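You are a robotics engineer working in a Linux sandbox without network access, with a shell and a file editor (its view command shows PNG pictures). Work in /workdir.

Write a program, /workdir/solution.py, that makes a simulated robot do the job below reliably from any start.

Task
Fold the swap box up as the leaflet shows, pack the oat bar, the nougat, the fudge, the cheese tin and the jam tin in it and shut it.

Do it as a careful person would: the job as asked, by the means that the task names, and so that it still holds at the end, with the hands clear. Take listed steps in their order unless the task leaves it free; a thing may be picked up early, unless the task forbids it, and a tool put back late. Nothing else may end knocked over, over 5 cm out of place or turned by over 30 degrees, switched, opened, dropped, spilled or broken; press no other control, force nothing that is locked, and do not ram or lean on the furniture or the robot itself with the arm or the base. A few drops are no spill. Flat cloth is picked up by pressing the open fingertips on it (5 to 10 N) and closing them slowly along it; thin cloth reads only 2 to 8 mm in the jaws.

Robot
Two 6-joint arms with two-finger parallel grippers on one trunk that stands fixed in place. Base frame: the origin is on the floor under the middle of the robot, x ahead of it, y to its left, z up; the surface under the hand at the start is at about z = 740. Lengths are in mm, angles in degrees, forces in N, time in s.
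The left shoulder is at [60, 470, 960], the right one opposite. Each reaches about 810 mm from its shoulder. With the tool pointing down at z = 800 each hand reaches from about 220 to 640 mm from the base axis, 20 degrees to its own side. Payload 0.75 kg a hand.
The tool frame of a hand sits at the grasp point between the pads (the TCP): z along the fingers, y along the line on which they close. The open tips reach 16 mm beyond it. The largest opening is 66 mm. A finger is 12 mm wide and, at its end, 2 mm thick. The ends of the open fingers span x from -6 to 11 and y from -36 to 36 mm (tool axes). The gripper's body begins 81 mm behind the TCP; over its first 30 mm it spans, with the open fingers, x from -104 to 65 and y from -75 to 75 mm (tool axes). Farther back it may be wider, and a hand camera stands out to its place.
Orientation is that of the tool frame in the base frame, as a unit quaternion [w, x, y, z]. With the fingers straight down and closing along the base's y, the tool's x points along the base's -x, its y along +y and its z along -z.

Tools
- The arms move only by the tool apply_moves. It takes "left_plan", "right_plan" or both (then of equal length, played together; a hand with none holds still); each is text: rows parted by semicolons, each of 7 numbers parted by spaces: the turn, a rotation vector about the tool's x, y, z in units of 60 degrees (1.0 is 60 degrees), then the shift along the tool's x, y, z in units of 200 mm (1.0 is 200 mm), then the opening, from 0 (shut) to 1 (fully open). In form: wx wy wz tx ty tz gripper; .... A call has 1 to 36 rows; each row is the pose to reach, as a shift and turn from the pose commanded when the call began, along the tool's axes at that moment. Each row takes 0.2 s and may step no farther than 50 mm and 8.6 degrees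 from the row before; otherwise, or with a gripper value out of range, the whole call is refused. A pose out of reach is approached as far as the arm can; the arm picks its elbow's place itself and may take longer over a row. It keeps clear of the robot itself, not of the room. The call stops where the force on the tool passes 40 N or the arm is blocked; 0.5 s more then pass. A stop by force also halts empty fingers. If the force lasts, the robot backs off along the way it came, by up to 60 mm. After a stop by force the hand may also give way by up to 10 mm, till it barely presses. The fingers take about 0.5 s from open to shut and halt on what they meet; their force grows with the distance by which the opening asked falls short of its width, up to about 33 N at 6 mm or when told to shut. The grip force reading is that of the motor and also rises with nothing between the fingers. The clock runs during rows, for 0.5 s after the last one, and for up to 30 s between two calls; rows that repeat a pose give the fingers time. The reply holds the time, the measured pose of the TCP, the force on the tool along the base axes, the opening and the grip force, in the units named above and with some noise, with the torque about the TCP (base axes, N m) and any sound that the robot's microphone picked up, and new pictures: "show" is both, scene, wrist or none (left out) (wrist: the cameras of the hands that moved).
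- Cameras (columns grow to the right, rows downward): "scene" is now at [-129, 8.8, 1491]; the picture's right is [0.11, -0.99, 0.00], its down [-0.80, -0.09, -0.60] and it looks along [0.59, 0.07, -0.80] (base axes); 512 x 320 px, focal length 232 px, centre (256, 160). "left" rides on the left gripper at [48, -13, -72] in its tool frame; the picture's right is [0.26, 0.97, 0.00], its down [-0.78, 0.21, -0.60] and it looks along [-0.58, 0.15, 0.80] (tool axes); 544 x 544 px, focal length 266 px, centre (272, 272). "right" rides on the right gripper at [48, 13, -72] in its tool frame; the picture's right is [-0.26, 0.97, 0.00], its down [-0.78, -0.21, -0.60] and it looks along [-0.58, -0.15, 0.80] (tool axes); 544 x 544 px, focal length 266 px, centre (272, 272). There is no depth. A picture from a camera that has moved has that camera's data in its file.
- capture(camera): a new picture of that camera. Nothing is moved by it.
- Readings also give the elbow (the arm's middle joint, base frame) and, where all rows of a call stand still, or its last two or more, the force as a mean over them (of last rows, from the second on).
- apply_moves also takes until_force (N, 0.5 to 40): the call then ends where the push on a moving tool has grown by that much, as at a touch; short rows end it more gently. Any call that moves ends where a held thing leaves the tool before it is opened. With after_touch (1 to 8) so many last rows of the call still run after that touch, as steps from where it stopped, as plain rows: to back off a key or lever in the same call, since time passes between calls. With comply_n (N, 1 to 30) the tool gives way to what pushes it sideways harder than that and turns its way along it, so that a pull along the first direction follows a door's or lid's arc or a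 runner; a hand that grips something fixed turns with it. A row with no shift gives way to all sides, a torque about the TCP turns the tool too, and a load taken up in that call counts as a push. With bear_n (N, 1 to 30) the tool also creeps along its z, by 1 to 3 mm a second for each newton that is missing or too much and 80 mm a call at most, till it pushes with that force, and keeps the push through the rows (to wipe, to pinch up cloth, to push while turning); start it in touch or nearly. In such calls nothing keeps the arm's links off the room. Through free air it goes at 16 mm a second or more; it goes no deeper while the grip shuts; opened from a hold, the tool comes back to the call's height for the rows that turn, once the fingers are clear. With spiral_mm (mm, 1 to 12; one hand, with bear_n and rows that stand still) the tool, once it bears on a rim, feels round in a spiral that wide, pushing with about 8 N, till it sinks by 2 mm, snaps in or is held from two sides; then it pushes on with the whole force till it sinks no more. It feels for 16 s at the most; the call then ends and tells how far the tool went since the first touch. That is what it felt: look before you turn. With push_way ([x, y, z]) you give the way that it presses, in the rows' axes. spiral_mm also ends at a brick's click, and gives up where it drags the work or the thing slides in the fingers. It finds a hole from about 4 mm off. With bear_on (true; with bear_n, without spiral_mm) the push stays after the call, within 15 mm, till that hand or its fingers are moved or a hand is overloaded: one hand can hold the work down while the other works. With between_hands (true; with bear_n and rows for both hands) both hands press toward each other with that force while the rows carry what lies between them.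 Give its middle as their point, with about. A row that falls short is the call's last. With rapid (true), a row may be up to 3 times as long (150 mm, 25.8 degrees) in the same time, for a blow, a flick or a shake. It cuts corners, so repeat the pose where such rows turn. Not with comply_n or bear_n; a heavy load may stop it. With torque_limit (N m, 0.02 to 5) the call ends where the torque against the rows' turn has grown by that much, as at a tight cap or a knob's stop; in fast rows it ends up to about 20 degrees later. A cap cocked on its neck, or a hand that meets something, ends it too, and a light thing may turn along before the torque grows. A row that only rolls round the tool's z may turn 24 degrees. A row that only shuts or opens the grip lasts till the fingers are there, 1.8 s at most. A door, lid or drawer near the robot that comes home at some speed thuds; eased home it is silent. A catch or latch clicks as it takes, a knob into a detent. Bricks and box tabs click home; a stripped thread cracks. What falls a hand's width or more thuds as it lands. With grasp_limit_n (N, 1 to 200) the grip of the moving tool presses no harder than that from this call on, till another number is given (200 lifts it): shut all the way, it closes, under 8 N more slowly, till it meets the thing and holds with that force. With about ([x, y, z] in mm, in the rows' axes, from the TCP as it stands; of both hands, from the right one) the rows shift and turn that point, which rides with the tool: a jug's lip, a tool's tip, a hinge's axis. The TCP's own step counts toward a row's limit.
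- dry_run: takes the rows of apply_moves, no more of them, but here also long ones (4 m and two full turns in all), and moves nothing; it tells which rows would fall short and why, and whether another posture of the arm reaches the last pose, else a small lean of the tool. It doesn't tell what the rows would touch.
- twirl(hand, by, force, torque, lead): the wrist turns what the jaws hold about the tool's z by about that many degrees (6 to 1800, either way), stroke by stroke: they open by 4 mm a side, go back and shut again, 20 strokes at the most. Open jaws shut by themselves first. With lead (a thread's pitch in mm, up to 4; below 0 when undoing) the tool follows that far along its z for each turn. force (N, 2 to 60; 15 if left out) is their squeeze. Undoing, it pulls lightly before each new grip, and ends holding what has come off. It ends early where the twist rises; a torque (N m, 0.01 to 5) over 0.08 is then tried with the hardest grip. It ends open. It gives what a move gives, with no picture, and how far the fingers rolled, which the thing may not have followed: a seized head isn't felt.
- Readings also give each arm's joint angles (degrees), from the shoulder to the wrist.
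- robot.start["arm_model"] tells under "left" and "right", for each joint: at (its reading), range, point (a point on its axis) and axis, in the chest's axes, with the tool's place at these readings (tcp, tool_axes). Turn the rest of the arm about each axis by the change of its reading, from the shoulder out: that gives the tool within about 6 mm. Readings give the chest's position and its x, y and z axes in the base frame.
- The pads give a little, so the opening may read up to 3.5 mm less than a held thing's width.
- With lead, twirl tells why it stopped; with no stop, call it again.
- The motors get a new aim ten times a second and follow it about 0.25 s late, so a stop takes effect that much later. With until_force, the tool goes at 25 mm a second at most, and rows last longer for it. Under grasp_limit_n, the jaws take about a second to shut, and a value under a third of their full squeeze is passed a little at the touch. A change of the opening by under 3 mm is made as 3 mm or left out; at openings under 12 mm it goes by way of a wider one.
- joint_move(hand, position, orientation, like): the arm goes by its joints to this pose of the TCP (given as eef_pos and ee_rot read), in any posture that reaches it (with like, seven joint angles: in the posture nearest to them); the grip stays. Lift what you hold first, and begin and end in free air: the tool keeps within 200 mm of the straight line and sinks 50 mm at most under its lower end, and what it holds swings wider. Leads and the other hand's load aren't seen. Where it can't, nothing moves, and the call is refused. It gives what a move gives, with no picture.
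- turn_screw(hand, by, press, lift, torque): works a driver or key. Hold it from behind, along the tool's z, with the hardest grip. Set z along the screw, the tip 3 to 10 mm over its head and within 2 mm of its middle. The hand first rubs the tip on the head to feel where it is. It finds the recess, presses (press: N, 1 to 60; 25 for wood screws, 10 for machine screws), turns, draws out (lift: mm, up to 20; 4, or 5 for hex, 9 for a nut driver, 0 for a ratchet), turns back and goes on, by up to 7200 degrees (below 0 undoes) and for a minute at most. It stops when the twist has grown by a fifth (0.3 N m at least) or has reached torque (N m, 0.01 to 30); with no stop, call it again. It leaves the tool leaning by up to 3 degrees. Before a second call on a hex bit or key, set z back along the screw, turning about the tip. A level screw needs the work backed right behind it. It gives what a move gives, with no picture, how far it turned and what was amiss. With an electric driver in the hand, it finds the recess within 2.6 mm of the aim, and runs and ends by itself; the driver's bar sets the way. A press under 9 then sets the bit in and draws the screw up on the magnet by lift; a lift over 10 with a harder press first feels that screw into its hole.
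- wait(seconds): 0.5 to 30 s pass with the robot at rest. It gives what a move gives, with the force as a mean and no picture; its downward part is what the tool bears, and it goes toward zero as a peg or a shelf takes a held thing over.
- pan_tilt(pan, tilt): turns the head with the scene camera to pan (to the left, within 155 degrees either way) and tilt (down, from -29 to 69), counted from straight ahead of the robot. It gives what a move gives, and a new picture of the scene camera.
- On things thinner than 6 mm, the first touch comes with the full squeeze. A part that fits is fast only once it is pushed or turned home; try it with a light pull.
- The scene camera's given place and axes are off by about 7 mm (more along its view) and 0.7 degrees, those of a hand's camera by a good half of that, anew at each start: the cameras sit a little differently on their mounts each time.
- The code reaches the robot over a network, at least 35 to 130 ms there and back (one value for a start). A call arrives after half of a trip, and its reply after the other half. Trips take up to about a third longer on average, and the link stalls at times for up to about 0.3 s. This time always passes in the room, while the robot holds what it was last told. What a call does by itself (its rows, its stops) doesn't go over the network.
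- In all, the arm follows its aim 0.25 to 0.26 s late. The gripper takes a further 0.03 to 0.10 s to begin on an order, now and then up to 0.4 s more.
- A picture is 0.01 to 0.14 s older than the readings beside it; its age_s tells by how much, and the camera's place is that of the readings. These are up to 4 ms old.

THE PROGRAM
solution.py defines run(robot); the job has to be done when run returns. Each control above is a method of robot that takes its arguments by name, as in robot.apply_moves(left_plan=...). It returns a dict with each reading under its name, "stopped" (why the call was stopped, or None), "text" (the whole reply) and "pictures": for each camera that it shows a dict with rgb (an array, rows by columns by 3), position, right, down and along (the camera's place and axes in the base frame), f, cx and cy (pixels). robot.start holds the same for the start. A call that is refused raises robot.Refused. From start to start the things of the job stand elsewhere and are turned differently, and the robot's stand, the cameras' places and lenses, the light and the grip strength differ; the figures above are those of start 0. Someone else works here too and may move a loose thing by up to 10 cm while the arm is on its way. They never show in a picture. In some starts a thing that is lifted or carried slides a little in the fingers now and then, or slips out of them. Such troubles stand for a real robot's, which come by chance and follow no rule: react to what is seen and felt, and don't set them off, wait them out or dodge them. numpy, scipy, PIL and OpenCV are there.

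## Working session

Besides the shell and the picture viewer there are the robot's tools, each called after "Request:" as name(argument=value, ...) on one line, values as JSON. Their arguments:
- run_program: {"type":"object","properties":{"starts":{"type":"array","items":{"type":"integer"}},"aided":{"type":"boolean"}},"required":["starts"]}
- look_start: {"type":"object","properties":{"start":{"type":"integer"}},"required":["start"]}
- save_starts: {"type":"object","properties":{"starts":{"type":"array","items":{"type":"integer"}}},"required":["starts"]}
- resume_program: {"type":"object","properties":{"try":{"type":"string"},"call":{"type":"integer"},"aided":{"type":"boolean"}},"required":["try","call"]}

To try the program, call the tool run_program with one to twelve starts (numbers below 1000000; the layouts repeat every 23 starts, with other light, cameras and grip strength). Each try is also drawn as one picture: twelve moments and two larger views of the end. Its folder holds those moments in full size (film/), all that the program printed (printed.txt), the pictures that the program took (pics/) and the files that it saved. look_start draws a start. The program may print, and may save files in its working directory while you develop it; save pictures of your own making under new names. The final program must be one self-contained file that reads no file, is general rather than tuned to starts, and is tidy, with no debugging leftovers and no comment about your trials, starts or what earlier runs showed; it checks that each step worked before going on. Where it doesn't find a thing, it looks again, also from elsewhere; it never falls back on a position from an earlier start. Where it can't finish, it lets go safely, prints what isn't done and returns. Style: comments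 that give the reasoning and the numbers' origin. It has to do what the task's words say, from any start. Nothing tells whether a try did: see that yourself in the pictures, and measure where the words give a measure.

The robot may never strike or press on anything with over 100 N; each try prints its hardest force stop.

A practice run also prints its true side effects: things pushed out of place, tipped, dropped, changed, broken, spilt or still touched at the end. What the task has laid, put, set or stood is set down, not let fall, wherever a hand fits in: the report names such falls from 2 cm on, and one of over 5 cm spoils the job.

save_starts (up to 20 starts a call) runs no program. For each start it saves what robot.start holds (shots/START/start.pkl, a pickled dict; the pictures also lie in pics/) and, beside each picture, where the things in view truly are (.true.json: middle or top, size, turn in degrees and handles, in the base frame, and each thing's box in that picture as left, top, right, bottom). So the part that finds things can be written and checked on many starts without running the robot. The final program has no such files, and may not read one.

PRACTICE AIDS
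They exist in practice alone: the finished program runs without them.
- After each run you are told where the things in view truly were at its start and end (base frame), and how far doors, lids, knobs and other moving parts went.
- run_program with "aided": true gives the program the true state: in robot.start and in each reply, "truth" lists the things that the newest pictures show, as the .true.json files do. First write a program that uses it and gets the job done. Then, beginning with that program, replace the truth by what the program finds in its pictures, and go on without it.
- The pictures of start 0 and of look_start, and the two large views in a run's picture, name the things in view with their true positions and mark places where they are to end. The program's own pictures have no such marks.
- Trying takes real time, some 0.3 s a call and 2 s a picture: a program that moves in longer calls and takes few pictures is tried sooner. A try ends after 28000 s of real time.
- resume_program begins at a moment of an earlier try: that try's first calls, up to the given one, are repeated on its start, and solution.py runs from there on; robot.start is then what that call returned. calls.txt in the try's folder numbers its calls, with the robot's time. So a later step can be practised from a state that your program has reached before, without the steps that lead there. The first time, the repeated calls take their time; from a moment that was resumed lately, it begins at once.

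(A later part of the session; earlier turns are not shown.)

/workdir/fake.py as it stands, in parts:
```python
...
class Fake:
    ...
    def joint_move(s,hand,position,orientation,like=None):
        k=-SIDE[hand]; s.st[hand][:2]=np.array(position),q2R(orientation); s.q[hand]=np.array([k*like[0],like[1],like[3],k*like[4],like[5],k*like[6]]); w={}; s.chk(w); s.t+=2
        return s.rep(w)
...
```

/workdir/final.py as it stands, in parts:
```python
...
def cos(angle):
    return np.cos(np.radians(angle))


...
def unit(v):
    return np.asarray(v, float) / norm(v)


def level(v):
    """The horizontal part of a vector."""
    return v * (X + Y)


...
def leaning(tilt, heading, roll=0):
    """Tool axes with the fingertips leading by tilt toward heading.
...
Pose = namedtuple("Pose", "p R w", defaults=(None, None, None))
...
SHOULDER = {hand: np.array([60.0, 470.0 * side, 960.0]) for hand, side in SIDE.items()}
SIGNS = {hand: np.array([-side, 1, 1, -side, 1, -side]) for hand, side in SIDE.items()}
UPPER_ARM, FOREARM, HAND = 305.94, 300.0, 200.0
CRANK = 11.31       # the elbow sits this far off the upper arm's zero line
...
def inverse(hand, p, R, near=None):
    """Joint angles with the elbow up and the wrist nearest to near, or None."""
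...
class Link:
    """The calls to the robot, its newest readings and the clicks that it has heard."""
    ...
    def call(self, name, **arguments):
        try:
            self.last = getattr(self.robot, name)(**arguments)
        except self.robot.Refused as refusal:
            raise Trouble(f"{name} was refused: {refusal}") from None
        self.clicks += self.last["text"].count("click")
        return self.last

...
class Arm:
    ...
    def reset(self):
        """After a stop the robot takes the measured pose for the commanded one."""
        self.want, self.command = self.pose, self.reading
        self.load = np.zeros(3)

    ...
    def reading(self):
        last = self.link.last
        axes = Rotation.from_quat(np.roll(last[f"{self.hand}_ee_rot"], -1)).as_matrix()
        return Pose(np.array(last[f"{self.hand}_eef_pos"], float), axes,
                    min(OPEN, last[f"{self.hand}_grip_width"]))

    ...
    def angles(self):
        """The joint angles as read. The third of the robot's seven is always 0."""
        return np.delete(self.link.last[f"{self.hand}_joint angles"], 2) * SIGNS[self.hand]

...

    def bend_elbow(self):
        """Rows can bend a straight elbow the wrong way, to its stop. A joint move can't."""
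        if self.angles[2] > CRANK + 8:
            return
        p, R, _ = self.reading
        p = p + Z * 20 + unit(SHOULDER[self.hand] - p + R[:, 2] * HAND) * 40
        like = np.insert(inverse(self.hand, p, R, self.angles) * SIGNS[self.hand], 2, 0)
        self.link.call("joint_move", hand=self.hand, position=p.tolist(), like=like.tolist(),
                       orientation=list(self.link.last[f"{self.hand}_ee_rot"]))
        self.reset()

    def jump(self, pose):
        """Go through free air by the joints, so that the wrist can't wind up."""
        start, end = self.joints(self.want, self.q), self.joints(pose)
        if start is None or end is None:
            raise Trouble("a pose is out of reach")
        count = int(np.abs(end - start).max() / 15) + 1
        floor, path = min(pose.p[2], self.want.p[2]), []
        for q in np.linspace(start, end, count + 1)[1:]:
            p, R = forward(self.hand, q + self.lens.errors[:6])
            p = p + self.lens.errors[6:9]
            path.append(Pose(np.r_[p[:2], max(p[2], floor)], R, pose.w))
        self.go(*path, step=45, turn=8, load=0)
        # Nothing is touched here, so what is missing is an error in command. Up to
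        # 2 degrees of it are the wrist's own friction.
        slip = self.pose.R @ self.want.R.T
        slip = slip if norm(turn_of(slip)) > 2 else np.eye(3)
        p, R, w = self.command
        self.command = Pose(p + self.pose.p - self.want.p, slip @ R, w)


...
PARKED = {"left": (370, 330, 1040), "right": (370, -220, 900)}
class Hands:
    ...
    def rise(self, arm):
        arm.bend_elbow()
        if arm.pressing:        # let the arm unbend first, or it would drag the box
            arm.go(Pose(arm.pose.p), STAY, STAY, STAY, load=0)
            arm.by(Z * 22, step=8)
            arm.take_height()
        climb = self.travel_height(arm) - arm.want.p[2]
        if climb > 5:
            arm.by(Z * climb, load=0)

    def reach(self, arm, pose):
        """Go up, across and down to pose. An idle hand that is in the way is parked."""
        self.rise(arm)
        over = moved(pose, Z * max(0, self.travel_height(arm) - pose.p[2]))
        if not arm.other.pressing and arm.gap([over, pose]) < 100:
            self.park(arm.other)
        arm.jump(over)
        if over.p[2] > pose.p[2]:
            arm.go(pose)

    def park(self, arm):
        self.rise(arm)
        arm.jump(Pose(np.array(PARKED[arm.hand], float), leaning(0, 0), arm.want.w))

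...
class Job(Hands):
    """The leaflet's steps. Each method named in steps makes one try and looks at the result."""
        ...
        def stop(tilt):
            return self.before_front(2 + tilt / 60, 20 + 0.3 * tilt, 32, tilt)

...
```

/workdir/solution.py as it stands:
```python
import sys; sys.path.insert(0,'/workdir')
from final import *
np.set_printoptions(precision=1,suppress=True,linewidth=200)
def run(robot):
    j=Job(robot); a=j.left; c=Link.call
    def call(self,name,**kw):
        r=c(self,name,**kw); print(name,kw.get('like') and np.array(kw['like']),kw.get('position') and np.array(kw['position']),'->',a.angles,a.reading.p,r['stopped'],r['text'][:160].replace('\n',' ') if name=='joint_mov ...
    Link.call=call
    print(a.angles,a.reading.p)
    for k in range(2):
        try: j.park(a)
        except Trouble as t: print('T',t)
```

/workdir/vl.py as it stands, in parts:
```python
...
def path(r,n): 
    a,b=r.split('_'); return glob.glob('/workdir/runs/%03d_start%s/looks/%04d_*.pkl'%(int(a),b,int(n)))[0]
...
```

```bash
cd /workdir && sed -n 380,730p src/p4.py; cat runs/095_start59/printed.txt
```

```text
        # The outer fingertip's place, the wall top's angle, the slope and the inner radius.
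        stages = [((14, 44), 45, 148, 32), ((7, 36), 75, 179, 32),
                  ((5, 26), 97, 215, 33), ((5, 18), 97, 245, 36)]
        if slope - wall < 30:
            outside = on_inner(wall, top, slope, off=10) + [30, 0]
            self.reach(arm, self.before_front(*outside, 20, 35, finger=1))
            arm.go(leading(wall, top, slope), leading(max(wall, 55), max(top, 8), max(slope, 71)),
                   leading(75, max(top, 8), max(slope, 91)),
                   leading(90, max(top, 14), max(slope, 116)), step=8, load=self.box.way(0, 3))
        else:       # creases that have been bent before can't raise the front wall
            behind = backing(wall, off=8)
            self.reach(arm, moved(behind, -65 * behind.R[:, 2]))
            arm.go(behind, *[backing(a) for a in np.linspace(wall, 88, 4)], step=8,
                   load=self.box.way(0, 3))
            stages = stages[1:]
        for outer, top, slope, radius in stages:
            span = on_inner(90, top, slope, radius) - outer
            arm.drive(self.before_front(*outer, norm(span), bearing(-span[0], span[1])),
                      step=5, load=self.box.way(0, sin(slope), cos(slope)) * 6, most=14)

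    # The back wall and the flap

    def from_behind(self, point, slope, opening=OPEN, finger=1):
        """The left hand, pointing down a panel of that slope. Finger 1 is the one below it."""
        axes = frame(-self.box.way(0, cos(slope), sin(slope)),
                     self.box.way(0, sin(slope), -cos(slope)))
        return tip_at(point, axes, opening, finger)

    def back_wall(self):
        """Tip the box forward to lift the lid, fork that, and raise the back wall with it.

        The long lid bends the back wall's crease before its own. That one is left
        unbent until the end: once it is soft, the lid would fold too early.
        """
        left, right = self.left, self.right
        self.carry(AT_LID[RIGHT])
        self.park(left)
        self.pinch_wall(40)
        box, grip = self.box, self.astride(20, u=40)
        self.expected = {"back_wall": 28}

        def tipped(angle):
            turn, edge = turned(box.way(angle, 0)), box.point(0, -HALF_V - CARD / 2)
            return Pose(edge + turn @ (grip.p - edge), turn @ grip.R, 0)

        def lifting(slope):
            hinge, along, inward = box.lid_frame(min(slope, 90), max(slope - 90, 0))
            point = hinge + along * 183 - inward * 2 + box.way(-40, 0)
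            return self.from_behind(point, min(slope + 8, 85))

        right.go(*[tipped(a) for a in (5, 10, 15, 20)])
        # The flap's end is now 115 mm up, and 3.5 mm more for each degree of the back wall.
        fork = self.from_behind(box.point(-40, 300, 98 + 3.5 * box["back_wall"]), 35)
        left.jump(moved(fork, Z * 150 - fork.R[:, 2] * 60))
        left.go(moved(fork, -fork.R[:, 2] * 60), fork)
        right.go(*[tipped(a) for a in (15, 10, 5, 0, -3)], load=-Z * 8)
        left.go(*[lifting(slope) for slope in range(30, 101, 5)])
        left.go(*[lifting(slope) for slope in range(100, 24, -8)])
        left.go(moved(left.want, box.way(0, 8, -12)), moved(left.want, box.way(0, 75, 15)))
        right.go(tipped(0), load=0)
        self.release_wall()
        self.look(OVER_LID)

    def flap(self):
        arm = self.left
        self.carry(AT_LID[LEFT])
        self.brace(HOLD_LID, OVER_LID)
        box = self.box
        start = box["flap"], self.lifted(), box["lid"]

        def pinch(flap, back_wall, lid, opening=0, radius=14):
            hinge, along, inward = box.lid_frame(back_wall, lid)
            point = hinge + along * LID + (along * cos(flap) + inward * sin(flap)) * radius
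            return self.from_behind(point, back_wall + lid + flap, opening, 0)

        self.expected = {"back_wall": 27, "flap": 56}
        sag = pinch(box["flap"], box["back_wall"], box["lid"]).p - pinch(*start).p
        self.pick_up(pinch(*start), sag)
        arm.go(*[pinch(*angles) for angles in np.linspace(start, (115, 24, 3), 17)[1:]], turn=8.2)
        arm.go(pinch(85, 25, 2), pinch(58, 26, 0), pinch(58, 26, 0, 40), STAY,
               pinch(58, 26, 0, 40, 75), turn=8.2)
        self.look(OVER_LID)

    # Packing

    def is_sighted(self, thing):
        return thing.name in self.sightings and self.sightings[thing.name].mark > SURE

    def search(self, thing):
        """Look over the table and into the box, noting also the things still to come."""
        inside = tuple(self.box.origin[:2])
        for aim in ((330, -250), (500, -250), inside, (400, -400), (400, -100), (250, -250),
                    (600, -250)):
            lean = (25, 60, 0) if aim is inside else (8, 0, 0)
            self.aim_camera(self.right, np.r_[aim, TABLE], 330, lean)
            view = self.view(self.right)
            for other in THINGS:
                known = self.sightings.get(other.name)
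                if other.name not in self.finished and not self.is_sighted(other):
                    seen = sight(view, other, np.r_[aim, TABLE + THING_HEIGHT + 1], 220)
                    if seen.mark > (known.mark if known else 0.4):
                        self.sightings[other.name] = seen
            if self.is_sighted(thing):
                break
        if thing.name not in self.sightings:
            raise Trouble(f"the {thing.name} isn't in sight")

    def inspect(self, thing, grasp, near):
        """Look at a thing from 62 mm behind its grasp, where it shows between the fingers."""
        arm, hover = self.right, Pose(grasp.p - grasp.R[:, 2] * 62, grasp.R, OPEN)
        if norm(arm.want.p - hover.p) > 20:
            self.reach(arm, hover)
        # Glare on a label moves off it when the camera moves.
        for shift in (0, Z * 40 + unit(level(SHOULDER[arm.hand] - hover.p)) * Y * 60):
            arm.go(moved(hover, shift), STAY)
            seen = sight(self.view(arm), thing, near, 130)
            if seen.mark > SURE:
                return seen
        return None

    def plan(self, thing, seen):
        """A grasp of the thing and the pose that sets it down level, both within reach.

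        The jaws close across a bar. The hand leans along it as far as the reach calls
        for, and across it only if it must; more than 15 degrees would miss its side.
        A thing that can't go straight to its slot is first moved to a free place.
        """
        arm, opening = self.right, min(OPEN, thing.size[1] + 26)

        def grasp(top, heading, along, across):
            axes = turned(Z * (heading - 90)) @ turned(-Y * across) @ leaning(along, 90)
            # The lowest corner of a fingertip ends 2 to 3.5 mm over the ground.
            clear = max(3.5 + 5 * sin(along), 2 + opening / 2 * sin(abs(across)))
            middle, depth = top - Z * THING_HEIGHT / 2, THING_HEIGHT / 2 - clear
            return tip_at(middle - axes[:, 2] * depth / axes[2, 2], axes, opening)

        others = [s.top for name, s in self.sightings.items() if name != thing.name]
        spare = max(grid((400, -260, TABLE + THING_HEIGHT), (60, 90), 30),
                    key=lambda place: min([norm(place - top) for top in others], default=0))
        slot = self.box.point(*thing.slot, CARD + THING_HEIGHT)
        headings = range(-150, 181, 30) if is_tin(thing) else (seen.heading, seen.heading + 180)
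        leans = list(product(range(0, 36, 5), (0,) if is_tin(thing) else (0, -8, 8, -15, 15)))
        # A tin lies so near the front wall that the fingers can't lean back far.
        for top, turn, most in ((slot, self.box.yaw, 15 if is_tin(thing) else 35), (spare, 0, 35)):
            for heading, (along, across) in sorted(product(headings, leans), key=lambda option: (
                    option[1][0] + 2.5 * abs(option[1][1]) - 4 * sin(option[0]))):
                pick = grasp(seen.top, heading, along, across)
                put = grasp(top, 90 + turn, along, across)
                path = [moved(pick, Z * 75), pick, *between(pick, put, 100, 45)]
                if along <= most and arm.room(path) > 0:
                    return pick, put, top
        raise Trouble(f"the {thing.name} is out of reach")

    def route(self, thing, pick, put):
        """A thing stays low until it has to pass the walls, so that a slip is a short fall."""
        gate = -HALF_V - 60
        if self.box.local(pick.p)[1] < gate:
            before = moved(put, self.box.way(0, min(0, gate - self.box.local(put.p)[1])))
            path = [moved(pick, Z * 30), moved(before, Z * 28), moved(before, Z * 65)]
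        else:
            path = [moved(pick, Z * 68)]
        # It goes down as soon as it is 10 mm past the inner wall, and so misses the ears.
        inside = min(0, -74 + thing.size[0] / 2 - thing.slot[1])
        early = moved(put, self.box.way(0, inside))
        return path + [moved(early, Z * 62), moved(early, Z * 22), moved(put, Z * 16)]

    def is_stowed(self, thing, seen):
        """Near its slot, and clear of where the wings and the flap come down."""
        middle, half = self.box.local(seen.top)[:2], np.array(thing.size) / 2
        if not is_tin(thing):
            half = np.abs(turned(Z * (seen.heading - self.box.yaw))[:2, :2]) @ half
        return (abs(middle[0]) + half[0] < 86 and middle[1] - half[1] > -76
                and middle[1] + half[1] < 94 and norm(middle - thing.slot) < 18)

    def pack(self, thing):
        arm = self.right
        self.carry(AT_PACK)
        if norm(self.left.want.p - PARKED["left"]) > 20:
            self.park(self.left)
        if not self.is_sighted(thing):
            self.search(thing)
        seen = self.sightings.pop(thing.name)
        pick, put, top = self.plan(thing, seen)

        # It may have been moved since: the last look comes just before the grasp.
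        now = self.inspect(thing, pick, seen.top)
        if now is None:
            return
        if self.is_stowed(thing, now):
            return self.finished.add(thing.name)
        turn = (now.heading - seen.heading + 90) % 180 - 90
        if norm(now.top - seen.top) > 15 or abs(turn) > 15:
            self.sightings[thing.name] = now._replace(mark=1)
            return
        turn = turned(Z * turn)
        pick = Pose(now.top + turn @ (pick.p - seen.top), turn @ pick.R, pick.w)
        arm.go(moved(pick, -pick.R[:, 2] * 45), pick, step=12)
        # Under so light a grip, a fingertip that rests on the ground can't slide.
        for lift in (0, 2.5, 2.5):
            arm.by(Z * lift)
            arm.grip(0, force=thing.grip)
            width = arm.pose.w
            if width < thing.size[1] + 3:
                break
        if abs(width - thing.size[1]) > 7:
            raise Trouble(f"the {thing.name} isn't in the jaws")

        arm.carrying = True
        arm.go(*[pose._replace(w=0) for pose in self.route(thing, pick, put)], step=20)
        if arm.pose.w < width - 6:
            raise Trouble(f"the {thing.name} has slipped out")
        arm.land(3)
        arm.carrying = False
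        arm.go(Pose(w=min(OPEN, width + 8)), STAY, load=0)
        arm.by(-put.R[:, 2] * 62, step=15)
        arm.take_height()
        now = self.inspect(thing, put, top)
        if now and self.is_stowed(thing, now):
            self.finished.add(thing.name)
        elif now:
            self.sightings[thing.name] = now._replace(mark=1)

    # Shutting

    def is_shut(self):
        return "lid" in self.finished and self.box["lid"] > 90 and self.box["flap"] > 70

    def shut(self):
        """Swing the lid over, tuck its flap in behind the inner wall and press it home."""
        self.look(OVER_LID)
        slope = self.box["back_wall"] + self.box["lid"]
        if slope < 105:         # beyond that, the lid is in the way of the front wall
            self.carry(AT_PACK)
        self.expected = {"back_wall": 88, "lid": 94, "flap": 85}
        if slope < 170:
            self.swing_lid()
            for _ in range(3):
                self.tuck_flap()
                if self.press_lid() < 22:       # on top of the wall, the flap leaves 30 mm
                    break
        else:                   # the flap is in already
            self.reach(self.right, self.on_lid(170, flap=0))
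            self.press_lid()
        self.leave()
        self.link.call("wait", seconds=3)       # a lid that doesn't hold has risen by then
        self.look(FROM_FRONT)

    def swing_lid(self):
        """The left fingertips raise the back wall by the lid, and bend that to 66 degrees."""
        left, right, box = self.left, self.right, self.box

        def pushing(back_wall, lid, slope, up, gap=CARD):
            hinge, along, inward = box.lid_frame(back_wall, lid)
            return tip_at(hinge + along * up - inward * gap, leaning(90 - slope, box.yaw - 90))

        def stop(tilt):
            return self.before_front(2 + tilt / 60, 20 + 0.3 * tilt, 32, tilt)

        # A lid that has been bent before is pushed near its hinge, so that it bends no more.
        lid, bent = box["lid"], min(box["lid"] + 8, 55)
        start = box["back_wall"], lid, 22, 152 if lid < 10 else 50
        raised = np.linspace(start, (90, bent, 26, start[3] - 12), 10)
        first = pushing(*start, gap=12)
        self.park(left)
        # The right hand holds a wide open box down. Before the lid gets to it, it leans
        # out of the way, and stays as a stop.
        if lid < 20:
            self.pinch_wall()
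        else:
            self.reach(right, moved(stop(55), box.way(0, -25)))
            right.go(stop(55), step=10)
        self.reach(left, moved(first, box.way(-30, 55, 15)))    # on the near side of the rig
        left.go(first)
        right.go(load=-Z * 4 * (lid < 20))
        left.go(*[pushing(*step) for step in raised], pushing(90, max(bent, 18), 28, 140), step=12)
        if lid < 20:
            right.go(stop(0), STAY, *[stop(tilt) for tilt in (15, 30, 45, 55)], load=0)
        left.go(*[pushing(90, max(bent, angle), 26 + angle / 4, up)
                  for angle, up in ((28, 138), (40, 132), (50, 120), (60, 105))], step=10)
        right.by(box.way(0, -70, 10))
        left.go(pushing(90, 66, 42, 100), step=5)
        # The right hand takes the lid over, and the left becomes a stop behind the box.
        right.go(tip_at(box.point(0, -150, 160), self.on_lid(156).R), self.on_lid(156, gap=35),
                 self.on_lid(161), step=20)
        left.go(pushing(90, 66, 42, 100, gap=50), tip_at(box.point(0, 135, 110), left.want.R))
        behind = partial(tip_at, axes=leaning(10, box.yaw - 90, 180), opening=OPEN)
        left.jump(behind(box.point(0, 135, 110)))
        left.go(behind(box.point(0, 125, 12)), behind(box.point(0, 100, 12)), step=15)
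        left.land(8)
        left.go(load=box.way(0, -5, -18))
        right.go(self.on_lid(161, lean=10), step=8, turn=5)

    def on_lid(self, slope, flap=None, down=28, lean=30, gap=3.5):
        """The right hand with a finger on the lid and, given its angle, one on the flap.

        Both are on the outside, the one 28 mm from the flap's crease and the other down.
        """
        hinge, along, inward = self.box.lid_frame(90, slope - 90)
        crease = hinge + along * LID
        upper = crease - along * 28 - inward * gap
        if flap is None:
            return tip_at(upper, self.astride(0, lean).R)
        lower = (crease + (along * cos(flap) + inward * sin(flap)) * down
                 + (along * sin(flap) - inward * cos(flap)) * 3.5)
        span = upper - lower
        axes = frame(np.cross(span, self.box.way(1, 0)), span)
        return tip_at((upper + lower) / 2, axes, norm(span))

    def tuck_flap(self):
        right = self.right
        right.go(self.on_lid(161, 20), self.on_lid(161, 50), step=8, turn=5, load=0)
        # At 112 degrees the flap's end passes inside the inner wall.
        right.drive(*[self.on_lid(161, flap) for flap in (65, 80, 95, 112)], step=5, turn=5,
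                    load=self.box.way(0, 8), most=20)
        right.go(self.on_lid(166, 112), self.on_lid(171, 112), step=4)
        # The lower finger draws up the flap as it lets go, to clear the wall's top.
        right.go(self.on_lid(172, 100, 17), self.on_lid(174, 60, 17), self.on_lid(176, 10),
                 step=4, turn=4, load=0)

    def press_lid(self):
        """Press the lid down, and tell how far above the walls it has stopped."""
        right = self.right
        right.go(self.on_lid(179, flap=0), step=5)
        right.land(12)
        right.bear(20)
        gap = self.box.local(right.tip())[2] - WALL - CARD
        if gap < 7:     # a thing under the flap or a wing would hold the lid 14 mm up
            self.finished.add("lid")
            self.box = self.box.bent(**self.expected)
            del self.expected["back_wall"]
        return gap


def run(robot):
    job = Job(robot)
    steps = list(job.steps())
    for k, (_, done, attempt) in enumerate(steps):
        if not job.achieve(done, attempt):
            print("Not done: " + ", ".join(name.replace("_", " ") for name, *_ in steps[k:]))
            break
    else:
        print("The box is folded, packed and shut.")
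    job.leave()
[-57.9  56.6  10.8  -0.  115.6 -57.5] [352.5   4.5 991.4]
joint_move [57.9 35.9  0.  48.7  0.  98.4 57.5] [332.8  35.8 996.1] -> [-57.9  61.3   0.8  -0.  124.  -57.5] [345.1  16.3 994.1] None t: 1.6 left_eef_pos: [345.1, 16.3, 994.1] left_ee_rot: [-0.028, 0.003, 0.999, 0.045] left_force: [-2.7, 5.4, -3.8] left_moment: [-0.18, -0.2, 0.08] left_grip_wi
apply_moves None None -> [-26.2  54.    2.   -2.6 126.8 -27.8] [ 520.4  235.2 1056.5] stopped in row 12 (left hand): the arm was blocked; the commanded pose is now the measured one 
T stopped in row 12 (left hand): the arm was blocked; the commanded pose is now the measured one
joint_move [ 26.2  29.2   0.   48.5   2.1 105.1  26.8] [ 489.1  250.6 1056.9] -> [-26.2  30.4  48.8  -2.3 104.8 -26.9] [ 491.   249.1 1045.5] None t: 6.9 left_eef_pos: [491.0, 249.1, 1045.5] left_ee_rot: [-0.039, -0.002, 0.999, -0.002] left_force: [10.4, -5.4, 4.8] left_moment: [-0.03, -0.01, -0.01] left_g
apply_moves None None -> [-24.5  -4.   97.1   0.2  86.3 -24.2] [ 369.6  329.9 1047.4] None 
```

```bash
cd /workdir && python3 - <<'E'
s=open('src/p1.py').read()
a=s.index('    def bend_elbow(self):'); b=s.index('    def jump(self, pose):')
new='''    def bend_elbow(self):
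        """Rows can bend a straight elbow the wrong way, to its stop, so use a joint move.

        Bent that way the arm gets only 5 mm shorter: it can't come near a wrist 100 mm in.
        """
        for _ in range(2):
            if self.angles[2] > CRANK + 8:
                return
            p, R, _ = self.reading
            p = p + Z * 30 + unit(level(SHOULDER[self.hand] - p + R[:, 2] * HAND)) * 100
            like = np.insert(inverse(self.hand, p, R, self.angles) * SIGNS[self.hand], 2, 0)
            self.link.call("joint_move", hand=self.hand, position=p.tolist(), like=like.tolist(),
                           orientation=list(self.link.last[f"{self.hand}_ee_rot"]))
            self.reset()

'''
open('src/p1.py','w').write(s[:a]+new+s[b:])
import numpy as np
U,F=305.94,300
for e in (11.31,5,0.8,0):
    print(e,np.sqrt(U*U+F*F+2*U*F*np.cos(np.radians(e-11.31))))
E
cat src/p[1-4].py > final.py; cat solution.py | tail -5
```

```text
11.31 605.9399999999999
5 605.0216640621733
0.8 603.3934423311686
0 602.9913368571235
    Link.call=call
    print(a.angles,a.reading.p)
    for k in range(2):
        try: j.park(a)
        except Trouble as t: print('T',t)
```

Request:
run_program(starts=[59,542,546], aided=true)

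```text
start 59: the program ran to its end; ended at 10 s after 5 calls; force stops 0; side effects: none; picture: runs/096_start59/film.png
truly, at the start (base frame, mm): swap box middle [414.0, 42.0, 741.0], turned 32.0 degrees; oat bar middle [308.0, -204.0, 749.0], turned -101.0 degrees; swap box inside top [413.0, 43.0, 743.0], turned 32.0 degrees; nougat middle [450.0, -224.0, 749.0], turned -92.0 degrees; fudge middle [531.0, -226.0, 748.0], turned -80.0 degrees; cheese tin middle [337.0, -312.0, 749.0], turned -101.0 degrees; jam tin middle [480.0, -319.0, 749.0], turned -40.0 degrees; swap box left side middle [308.0, -25.0, 741.0], turned to 0.0 degrees (shut 90.0, open 0.0); swap box left back ear middle [246.0, 73.0, 741.0], turned to 0.0 degrees (shut 90.0, open 0.0); swap box back wall middle [352.0, 140.0, 741.0], turned to -0.0 degrees (shut 90.0, open 0.0); swap box left front ear middle [370.0, -125.0, 741.0], turned to -0.0 degrees (shut 90.0, open 0.0); swap box front wall middle [476.0, -57.0, 741.0], turned to -0.0 degrees (shut 90.0, open 0.0); swap box wall top middle [491.0, -80.0, 741.0], turned to -0.0 degrees (shut 90.0, open 0.0); napkin middle [489.0, -580.0, 758.0], its own corners [[439.0, -492.0, 746.0], [400.0, -663.0, 746.0], [579.0, -679.0, 754.0], [580.0, -508.0, 746.0]], 34% lying open; wooden tray middle [490.0, -580.0, 755.0], turned -90.0 degrees; swap box inner wall middle [506.0, -103.0, 741.0], turned to -0.0 degrees (shut 90.0, open 0.0)
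truly, at the end (base frame, mm): swap box middle [414.0, 42.0, 741.0], turned 32.0 degrees; oat bar middle [308.0, -204.0, 749.0], turned -101.0 degrees; swap box inside top [413.0, 43.0, 743.0], turned 32.0 degrees; nougat middle [450.0, -224.0, 749.0], turned -92.0 degrees; fudge middle [531.0, -226.0, 748.0], turned -80.0 degrees; cheese tin middle [337.0, -312.0, 749.0], turned -101.0 degrees; jam tin middle [480.0, -319.0, 749.0], turned -40.0 degrees; napkin middle [489.0, -580.0, 758.0], its own corners [[439.0, -492.0, 746.0], [400.0, -663.0, 746.0], [579.0, -679.0, 754.0], [580.0, -508.0, 746.0]], 34% lying open; swap box right lid wing middle [390.0, 299.0, 741.0], turned to 0.0 degrees (shut 90.0, open 0.0); wooden tray middle [490.0, -580.0, 755.0], turned -90.0 degrees; swap box lid middle [293.0, 234.0, 741.0], turned to -0.0 degrees (shut 90.0, open 0.0); swap box lid flap middle [236.0, 324.0, 741.0], turned to 0.0 degrees (shut 90.0, open 0.0); swap box right back ear middle [459.0, 207.0, 741.0], turned to 0.0 degrees (shut 90.0, open 0.0); video camera middle [430.0, 550.0, 780.0], turned -90.0 degrees; swap box left front ear middle [370.0, -125.0, 741.0], turned to -0.0 degrees (shut 90.0, open 0.0); swap box back wall middle [352.0, 140.0, 741.0], turned to -0.0 degrees (shut 90.0, open 0.0)
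truly, parts that move: swap box left side turns from 90 (shut) to 0 (open) degrees: 0 at the start, 0 to 0 on the way, 0 at the end; swap box left back ear turns from 90 (shut) to 0 (open) degrees: 0 at the start, 0 to 0 on the way, 0 at the end; swap box back wall turns from 90 (shut) to 0 (open) degrees: -0 at the start, -0 to -0 on the way, -0 at the end; swap box left front ear turns from 90 (shut) to 0 (open) degrees: -0 at the start, -0 to -0 on the way, -0 at the end; swap box front wall turns from 90 (shut) to 0 (open) degrees: -0 at the start, -0 to -0 on the way, -0 at the end; swap box wall top turns from 90 (shut) to 0 (open) degrees: -0 at the start, -0 to -0 on the way, -0 at the end; swap box inner wall turns from 90 (shut) to 0 (open) degrees: -0 at the start, -0 to -0 on the way, -0 at the end; swap box right side turns from 90 (shut) to 0 (open) degrees: 0 at the start, 0 to 0 on the way, 0 at the end
[-57.9  56.6  10.8  -0.  115.6 -57.5] [352.5   4.5 991.4]
joint_move [57.9 20.3  0.  69.6  0.  93.1 57.5] [ 299.3   89.2 1021.4] -> [-57.9  59.4   1.1  -0.  126.6 -57.5] [ 339.4   25.4 1011.2] None t: 1.9 left_eef_pos: [339.4, 25.4, 1011.2] left_ee_rot: [-0.033, 0.003, 0.998, 0.052] left_force: [-5.9, 10.6, -11.2] left_moment: [-0.22, -0.13, 0.04] left_gri
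joint_move [57.8 18.   0.  69.5  0.  99.6 57.5] [ 286.2  110.1 1041.2] -> [-57.9  59.4   1.2  -0.  126.7 -57.5] [ 339.3   25.5 1010.9] None t: 2.9 left_eef_pos: [339.3, 25.5, 1010.9] left_ee_rot: [-0.033, 0.003, 0.998, 0.053] left_force: [-4.9, 8.5, -10.5] left_moment: [-0.18, -0.08, -0.02] left_gri
apply_moves None None -> [-39.8  49.6   1.2  -0.3 127.1 -40. ] [ 448.9  145.  1099.3] stopped in row 12 (left hand): the arm was blocked; the commanded pose is now the measured one 
T stopped in row 12 (left hand): the arm was blocked; the commanded pose is now the measured one
joint_move [ 39.8  10.    0.   63.8   0.2 104.   40. ] [ 372.1  209.  1129.3] -> [-39.9  10.7  64.4  -0.1 103.5 -39.9] [ 373.6  207.4 1121.1] None t: 8.5 left_eef_pos: [373.6, 207.4, 1121.1] left_ee_rot: [0.009, -0.001, 1.0, -0.009] left_force: [-2.4, 2.9, -3.3] left_moment: [-0.13, -0.2, 0.06] left_grip_w
apply_moves None None -> [-24.2  -4.4  97.8  -0.3  85.7 -24.3] [ 368.8  329.8 1046.2] None

start 542: the program ran to its end; ended at 5 s after 3 calls; force stops 0; side effects: none; picture: runs/096_start542/film.png
truly, at the start (base frame, mm): swap box middle [414.0, 42.0, 741.0], turned 32.0 degrees; oat bar middle [308.0, -204.0, 749.0], turned -101.0 degrees; swap box inside top [413.0, 43.0, 743.0], turned 32.0 degrees; nougat middle [450.0, -224.0, 749.0], turned -92.0 degrees; fudge middle [531.0, -226.0, 748.0], turned -80.0 degrees; cheese tin middle [337.0, -312.0, 749.0], turned -101.0 degrees; jam tin middle [480.0, -319.0, 749.0], turned -40.0 degrees; swap box left side middle [308.0, -25.0, 741.0], turned to 0.0 degrees (shut 90.0, open 0.0); swap box left back ear middle [246.0, 73.0, 741.0], turned to 0.0 degrees (shut 90.0, open 0.0); napkin middle [489.0, -580.0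, 758.0], its own corners [[439.0, -492.0, 746.0], [400.0, -663.0, 746.0], [579.0, -679.0, 754.0], [580.0, -508.0, 746.0]], 34% lying open; swap box left front ear middle [370.0, -125.0, 741.0], turned to -0.0 degrees (shut 90.0, open 0.0); wooden tray middle [490.0, -580.0, 755.0], turned -90.0 degrees; swap box back wall middle [352.0, 140.0, 741.0], turned to -0.0 degrees (shut 90.0, open 0.0); swap box front wall middle [476.0, -57.0, 741.0], turned to -0.0 degrees (shut 90.0, open 0.0); swap box left lid wing middle [193.0, 175.0, 741.0], turned to 0.0 degrees (shut 90.0, open 0.0); swap box wall top middle [491.0, -80.0, 741.0], turned to -0.0 degrees (shut 90.0, open 0.0)
truly, at the end (base frame, mm): swap box middle [414.0, 42.0, 741.0], turned 32.0 degrees; oat bar middle [308.0, -204.0, 749.0], turned -101.0 degrees; swap box inside top [413.0, 43.0, 743.0], turned 32.0 degrees; nougat middle [450.0, -224.0, 749.0], turned -92.0 degrees; fudge middle [531.0, -226.0, 748.0], turned -80.0 degrees; cheese tin middle [337.0, -312.0, 749.0], turned -101.0 degrees; jam tin middle [480.0, -319.0, 749.0], turned -40.0 degrees; swap box right lid wing middle [390.0, 299.0, 741.0], turned to 0.0 degrees (shut 90.0, open 0.0); swap box lid middle [293.0, 234.0, 741.0], turned to -0.0 degrees (shut 90.0, open 0.0); napkin middle [489.0, -580.0, 758.0], its own corners [[439.0, -492.0, 746.0], [400.0, -663.0, 746.0], [579.0, -679.0, 754.0], [580.0, -508.0, 746.0]], 34% lying open; swap box lid flap middle [236.0, 324.0, 741.0], turned to 0.0 degrees (shut 90.0, open 0.0); wooden tray middle [490.0, -580.0, 755.0], turned -90.0 degrees; swap box right back ear middle [459.0, 207.0, 741.0], turned to 0.0 degrees (shut 90.0, open 0.0); video camera middle [430.0, 550.0,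 780.0], turned -90.0 degrees; swap box back wall middle [352.0, 140.0, 741.0], turned to -0.0 degrees (shut 90.0, open 0.0); swap box left lid wing middle [193.0, 175.0, 741.0], turned to 0.0 degrees (shut 90.0, open 0.0)
truly, parts that move: swap box left side turns from 90 (shut) to 0 (open) degrees: 0 at the start, 0 to 0 on the way, 0 at the end; swap box left back ear turns from 90 (shut) to 0 (open) degrees: 0 at the start, 0 to 0 on the way, 0 at the end; swap box left front ear turns from 90 (shut) to 0 (open) degrees: -0 at the start, -0 to -0 on the way, -0 at the end; swap box back wall turns from 90 (shut) to 0 (open) degrees: -0 at the start, -0 to -0 on the way, -0 at the end; swap box front wall turns from 90 (shut) to 0 (open) degrees: -0 at the start, -0 to -0 on the way, -0 at the end; swap box left lid wing turns from 90 (shut) to 0 (open) degrees: 0 at the start, 0 to 0 on the way, 0 at the end; swap box wall top turns from 90 (shut) to 0 (open) degrees: -0 at the start, -0 to -0 on the way, -0 at the end; swap box lid turns from 90 (shut) to 0 (open) degrees: -0 at the start, -0 to -0 on the way, -0 at the end
[-64.3  50.3  12.2  -0.  119.5 -64. ] [ 288.4   -6.1 1044.9]
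joint_move [64.4 15.4  0.  66.6 -0.  99.9 64. ] [ 245.2   84.1 1074.9] -> [-64.5  17.3  66.6  -0.  100.  -64.2] [ 246.    81.  1061.1] None t: 1.8 left_eef_pos: [246.0, 81.0, 1061.1] left_ee_rot: [-0.014, 0.002, 0.999, 0.03] left_force: [5.8, -11.7, 3.9] left_moment: [0.28, 0.08, 0.02] left_grip_wid
apply_moves None None -> [-23.2  -4.7  97.7  -1.3  85.6 -22.9] [ 369.9  332.1 1048.1] None 
apply_moves None None -> [-23.3  -4.7  98.9  -1.3  84.1 -22.9] [ 370.3  331.3 1042.2] None

start 546: the program ran to its end; ended at 5 s after 3 calls; force stops 0; side effects: none; picture: runs/096_start546/film.png
truly, at the start (base frame, mm): swap box middle [365.0, 109.0, 741.0], turned 3.0 degrees; oat bar middle [303.0, -180.0, 749.0], turned -77.0 degrees; swap box inside top [365.0, 110.0, 743.0], turned 3.0 degrees; nougat middle [379.0, -160.0, 749.0], turned -72.0 degrees; fudge middle [495.0, -215.0, 748.0], turned -59.0 degrees; cheese tin middle [310.0, -304.0, 749.0], turned -93.0 degrees; jam tin middle [448.0, -318.0, 749.0], turned -84.0 degrees; swap box front wall middle [372.0, -8.0, 741.0], turned to -0.0 degrees (shut 90.0, open 0.0); swap box wall top middle [373.0, -35.0, 741.0], turned to -0.0 degrees (shut 90.0, open 0.0); swap box inner wall middle [375.0, -63.0, 741.0], turned to 0.0 degrees (shut 90.0, open 0.0); swap box left front ear middle [246.0, -16.0, 741.0], turned to -0.0 degrees (shut 90.0, open 0.0); swap box right front ear middle [498.0, -2.0, 741.0], turned to -0.0 degrees (shut 90.0, open 0.0); swap box left side middle [239.0, 101.0, 741.0], turned to 0.0 degrees (shut 90.0, open 0.0); swap box right side middle [491.0, 116.0, 741.0], turned to 0.0 degrees (shut 90.0, open 0.0); swap box back wall middle [359.0, 225.0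, 741.0], turned to -0.0 degrees (shut 90.0, open 0.0); napkin middle [489.0, -580.0, 758.0], its own corners [[439.0, -492.0, 746.0], [400.0, -663.0, 746.0], [579.0, -679.0, 754.0], [580.0, -508.0, 746.0]], 34% lying open
truly, at the end (base frame, mm): swap box middle [365.0, 109.0, 741.0], turned 3.0 degrees; oat bar middle [303.0, -180.0, 749.0], turned -77.0 degrees; swap box inside top [365.0, 110.0, 743.0], turned 3.0 degrees; nougat middle [379.0, -160.0, 749.0], turned -72.0 degrees; fudge middle [495.0, -215.0, 748.0], turned -59.0 degrees; cheese tin middle [310.0, -304.0, 749.0], turned -93.0 degrees; jam tin middle [448.0, -318.0, 749.0], turned -84.0 degrees; swap box lid middle [352.0, 335.0, 741.0], turned to 0.0 degrees (shut 90.0, open 0.0); swap box right lid wing middle [468.0, 345.0, 741.0], turned to 0.0 degrees (shut 90.0, open 0.0); swap box back wall middle [359.0, 225.0, 741.0], turned to -0.0 degrees (shut 90.0, open 0.0); swap box lid flap middle [346.0, 442.0, 741.0], turned to 0.0 degrees (shut 90.0, open 0.0); swap box left lid wing middle [236.0, 332.0, 741.0], turned to 0.0 degrees (shut 90.0, open 0.0); napkin middle [489.0, -580.0, 758.0], its own corners [[439.0, -492.0, 746.0], [400.0, -663.0, 746.0], [579.0, -679.0, 754.0], [580.0, -508.0, 746.0]], 34% lying open; swap box right back ear middle [484.0, 231.0, 741.0], turned to 0.0 degrees (shut 90.0, open 0.0); wooden tray middle [490.0, -580.0, 755.0], turned -90.0 degrees; video camera middle [430.0, 550.0, 780.0], turned -90.0 degrees
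truly, parts that move: swap box front wall turns from 90 (shut) to 0 (open) degrees: -0 at the start, -0 to -0 on the way, -0 at the end; swap box wall top turns from 90 (shut) to 0 (open) degrees: -0 at the start, -0 to -0 on the way, -0 at the end; swap box inner wall turns from 90 (shut) to 0 (open) degrees: 0 at the start, 0 to 0 on the way, 0 at the end; swap box left front ear turns from 90 (shut) to 0 (open) degrees: -0 at the start, -0 to -0 on the way, -0 at the end; swap box right front ear turns from 90 (shut) to 0 (open) degrees: -0 at the start, -0 to -0 on the way, -0 at the end; swap box left side turns from 90 (shut) to 0 (open) degrees: 0 at the start, 0 to 0 on the way, 0 at the end; swap box right side turns from 90 (shut) to 0 (open) degrees: 0 at the start, 0 to 0 on the way, 0 at the end; swap box back wall turns from 90 (shut) to 0 (open) degrees: -0 at the start, -0 to -0 on the way, -0 at the end
[-58.7  56.   14.7  -0.1 110.4 -58.3] [351.6  -9.6 978. ]
joint_move [58.7 21.4  0.  70.4  0.  89.3 58.4] [ 299.6   75.8 1008. ] -> [-58.5  23.6  70.1  -0.   89.6 -58. ] [301.6  75.6 992.4] None t: 1.9 left_eef_pos: [301.6, 75.6, 992.4] left_ee_rot: [-0.015, 0.004, 1.0, 0.025] left_force: [7.4, -11.2, 1.8] left_moment: [0.21, 0.04, -0.04] left_grip_widt
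apply_moves None None -> [-23.3  -5.6  98.3  -1.2  85.3 -23.2] [ 367.5  332.8 1050.4] None 
apply_moves None None -> [-24.   -5.   98.6  -0.4  85.2 -24. ] [ 367.6  331.4 1045.7] None
```

```bash
cd /workdir && cat > solution.py <<'E'
import sys; sys.path.insert(0,'/workdir')
from final import *
np.set_printoptions(precision=1,suppress=True,linewidth=200)
def run(robot):
    j=Job(robot); a=j.left; c=Link.call
    def call(self,name,**kw):
        r=c(self,name,**kw); print(name,kw.get('like') and np.array(kw['like']),kw.get('position') and np.array(kw['position']),'->',a.angles,a.reading.p,r['stopped'],r['t'], r['text'][-200:].replace('\n',' ') if name=='joint_move' else ''); return r
    Link.call=call
    print(a.angles,a.reading.p)
    p,R=np.array(PARKED['left'],float),leaning(0,0)
    like = np.insert(inverse(a.hand, p, R, a.angles) * SIGNS[a.hand], 2, 0)
    j.link.call("joint_move", hand=a.hand, position=p.tolist(), like=like.tolist(), orientation=list(np.roll(Rotation.from_matrix(R).as_quat(),1)))
    a.reset()
    try: j.park(a)
    except Trouble as t: print('T',t)
E
```

```text
(no output)
```

Request:
run_program(starts=[59], aided=true)

```text
start 59: the program ran to its end; ended at 4 s after 2 calls; force stops 0; side effects: none; picture: runs/097_start59/film.png
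truly, at the start (base frame, mm): swap box middle [414.0, 42.0, 741.0], turned 32.0 degrees; oat bar middle [308.0, -204.0, 749.0], turned -101.0 degrees; swap box inside top [413.0, 43.0, 743.0], turned 32.0 degrees; nougat middle [450.0, -224.0, 749.0], turned -92.0 degrees; fudge middle [531.0, -226.0, 748.0], turned -80.0 degrees; cheese tin middle [337.0, -312.0, 749.0], turned -101.0 degrees; jam tin middle [480.0, -319.0, 749.0], turned -40.0 degrees; swap box left side middle [308.0, -25.0, 741.0], turned to 0.0 degrees (shut 90.0, open 0.0); swap box left back ear middle [246.0, 73.0, 741.0], turned to 0.0 degrees (shut 90.0, open 0.0); swap box back wall middle [352.0, 140.0, 741.0], turned to -0.0 degrees (shut 90.0, open 0.0); swap box left front ear middle [370.0, -125.0, 741.0], turned to -0.0 degrees (shut 90.0, open 0.0); swap box front wall middle [476.0, -57.0, 741.0], turned to -0.0 degrees (shut 90.0, open 0.0); swap box wall top middle [491.0, -80.0, 741.0], turned to -0.0 degrees (shut 90.0, open 0.0); napkin middle [489.0, -580.0, 758.0], its own corners [[439.0, -492.0, 746.0], [400.0, -663.0, 746.0], [579.0, -679.0, 754.0], [580.0, -508.0, 746.0]], 34% lying open; wooden tray middle [490.0, -580.0, 755.0], turned -90.0 degrees; swap box inner wall middle [506.0, -103.0, 741.0], turned to -0.0 degrees (shut 90.0, open 0.0)
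truly, at the end (base frame, mm): swap box middle [414.0, 42.0, 741.0], turned 32.0 degrees; oat bar middle [308.0, -204.0, 749.0], turned -101.0 degrees; swap box inside top [413.0, 43.0, 743.0], turned 32.0 degrees; nougat middle [450.0, -224.0, 749.0], turned -92.0 degrees; fudge middle [531.0, -226.0, 748.0], turned -80.0 degrees; cheese tin middle [337.0, -312.0, 749.0], turned -101.0 degrees; jam tin middle [480.0, -319.0, 749.0], turned -40.0 degrees; napkin middle [489.0, -580.0, 758.0], its own corners [[439.0, -492.0, 746.0], [400.0, -663.0, 746.0], [579.0, -679.0, 754.0], [580.0, -508.0, 746.0]], 34% lying open; wooden tray middle [490.0, -580.0, 755.0], turned -90.0 degrees; swap box right lid wing middle [390.0, 299.0, 741.0], turned to 0.0 degrees (shut 90.0, open 0.0); swap box lid middle [293.0, 234.0, 741.0], turned to -0.0 degrees (shut 90.0, open 0.0); swap box lid flap middle [236.0, 324.0, 741.0], turned to 0.0 degrees (shut 90.0, open 0.0); swap box left front ear middle [370.0, -125.0, 741.0], turned to -0.0 degrees (shut 90.0, open 0.0); swap box right back ear middle [459.0, 207.0, 741.0], turned to 0.0 degrees (shut 90.0, open 0.0); video camera middle [430.0, 550.0, 780.0], turned -90.0 degrees; swap box inner wall middle [506.0, -103.0, 741.0], turned to -0.0 degrees (shut 90.0, open 0.0)
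truly, parts that move: swap box left side turns from 90 (shut) to 0 (open) degrees: 0 at the start, 0 to 0 on the way, 0 at the end; swap box left back ear turns from 90 (shut) to 0 (open) degrees: 0 at the start, 0 to 0 on the way, 0 at the end; swap box back wall turns from 90 (shut) to 0 (open) degrees: -0 at the start, -0 to -0 on the way, -0 at the end; swap box left front ear turns from 90 (shut) to 0 (open) degrees: -0 at the start, -0 to -0 on the way, -0 at the end; swap box front wall turns from 90 (shut) to 0 (open) degrees: -0 at the start, -0 to -0 on the way, -0 at the end; swap box wall top turns from 90 (shut) to 0 (open) degrees: -0 at the start, -0 to -0 on the way, -0 at the end; swap box inner wall turns from 90 (shut) to 0 (open) degrees: -0 at the start, -0 to -0 on the way, -0 at the end; swap box right lid wing turns from 90 (shut) to 0 (open) degrees: 0 at the start, 0 to 0 on the way, 0 at the end
[-57.9  56.6  10.8  -0.  115.6 -57.5] [352.5   4.5 991.4]
joint_move [24.3 -3.6  0.  98.   0.  85.6 24.3] [ 370.  330. 1040.] -> [-24.6  -2.3  98.1  -0.   85.6 -24.3] [ 370.1  328.1 1032. ] None 2.5 .4, 6.2, 0.0, 99.5, 0.0, 75.1, 14.1] right_elbow: [149.0, -447.1, 1252.1] chest position: [0.0, -0.0, 959.8] chest axes: [[1.0, 0.0, 0.0], [0.0, 1.0, 0.0], [0.0, 0.0, 1.0]] head pan, tilt: [0.1, 63.8]
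apply_moves None None -> [-24.1  -4.7  97.3  -0.   85.8 -24.2] [ 371.   331.1 1050.5] None 3.5
```

```bash
cd /workdir && python3 - <<'E'
s=open('src/p1.py').read()
a=s.index('    def bend_elbow(self):'); b=s.index('    def jump(self, pose):')
new='''    def joint_move(self, pose):
        """The robot's own move by the joints, to the posture with the elbow up."""
        like = np.insert(inverse(self.hand, pose.p, pose.R) * SIGNS[self.hand], 2, 0)
        self.link.call("joint_move", hand=self.hand, position=pose.p.tolist(), like=like.tolist(),
                       orientation=np.roll(Rotation.from_matrix(pose.R).as_quat(), 1).tolist())
        self.reset()

'''
open('src/p1.py','w').write(s[:a]+new+s[b:])
s=open('src/p3.py').read()
assert s.count("        arm.bend_elbow()\n")==1
s=s.replace("        arm.bend_elbow()\n","")
old='''        self.rise(arm)
        arm.jump(Pose(np.array(PARKED[arm.hand], float), leaning(0, 0), arm.want.w))
'''
assert s.count(old)==1
s=s.replace(old,'''        self.rise(arm)
        pose = Pose(np.array(PARKED[arm.hand], float), leaning(0, 0), arm.want.w)
        # Rows can bend an elbow that is all but straight the wrong way, to its stop.
        if arm.angles[2] < CRANK + 8:
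            arm.joint_move(pose)
        arm.jump(pose)
''')
open('src/p3.py','w').write(s)
E
cat src/p[1-4].py > final.py; diff v091.py final.py; awk 'length>100' final.py
cat > solution.py <<'E'
import sys; sys.path.insert(0,'/workdir')
from final import *
np.set_printoptions(precision=1,suppress=True,linewidth=200)
def run(robot):
    j=Job(robot); a=j.left; c=Link.call
    def call(self,name,**kw):
        r=c(self,name,**kw); print(name,'->',a.angles,a.reading.p,r['stopped']); return r
    Link.call=call
    print(a.angles,a.reading.p)
    try: j.park(j.right); j.park(a)
    except Trouble as t: print('T',t)
E
```

```text
433,441c433,437
<     def bend_elbow(self):
<         """Rows can bend a straight elbow the wrong way, to its stop. A joint move can't."""
<         if self.angles[2] > CRANK + 8:
<             return
<         p, R, _ = self.reading
<         p = p + Z * 20 + unit(SHOULDER[self.hand] - p + R[:, 2] * HAND) * 40
<         like = np.insert(inverse(self.hand, p, R, self.angles) * SIGNS[self.hand], 2, 0)
<         self.link.call("joint_move", hand=self.hand, position=p.tolist(), like=like.tolist(),
<                        orientation=list(self.link.last[f"{self.hand}_ee_rot"]))
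---
>     def joint_move(self, pose):
>         """The robot's own move by the joints, to the posture with the elbow up."""
>         like = np.insert(inverse(self.hand, pose.p, pose.R) * SIGNS[self.hand], 2, 0)
>         self.link.call("joint_move", hand=self.hand, position=pose.p.tolist(), like=like.tolist(),
>                        orientation=np.roll(Rotation.from_matrix(pose.R).as_quat(), 1).tolist())
1196d1191
<         arm.bend_elbow()
1217c1212,1216
<         arm.jump(Pose(np.array(PARKED[arm.hand], float), leaning(0, 0), arm.want.w))
---
>         pose = Pose(np.array(PARKED[arm.hand], float), leaning(0, 0), arm.want.w)
>         # Rows can bend an elbow that is all but straight the wrong way, to its stop.
>         if arm.angles[2] < CRANK + 8:
>             arm.joint_move(pose)
>         arm.jump(pose)
```

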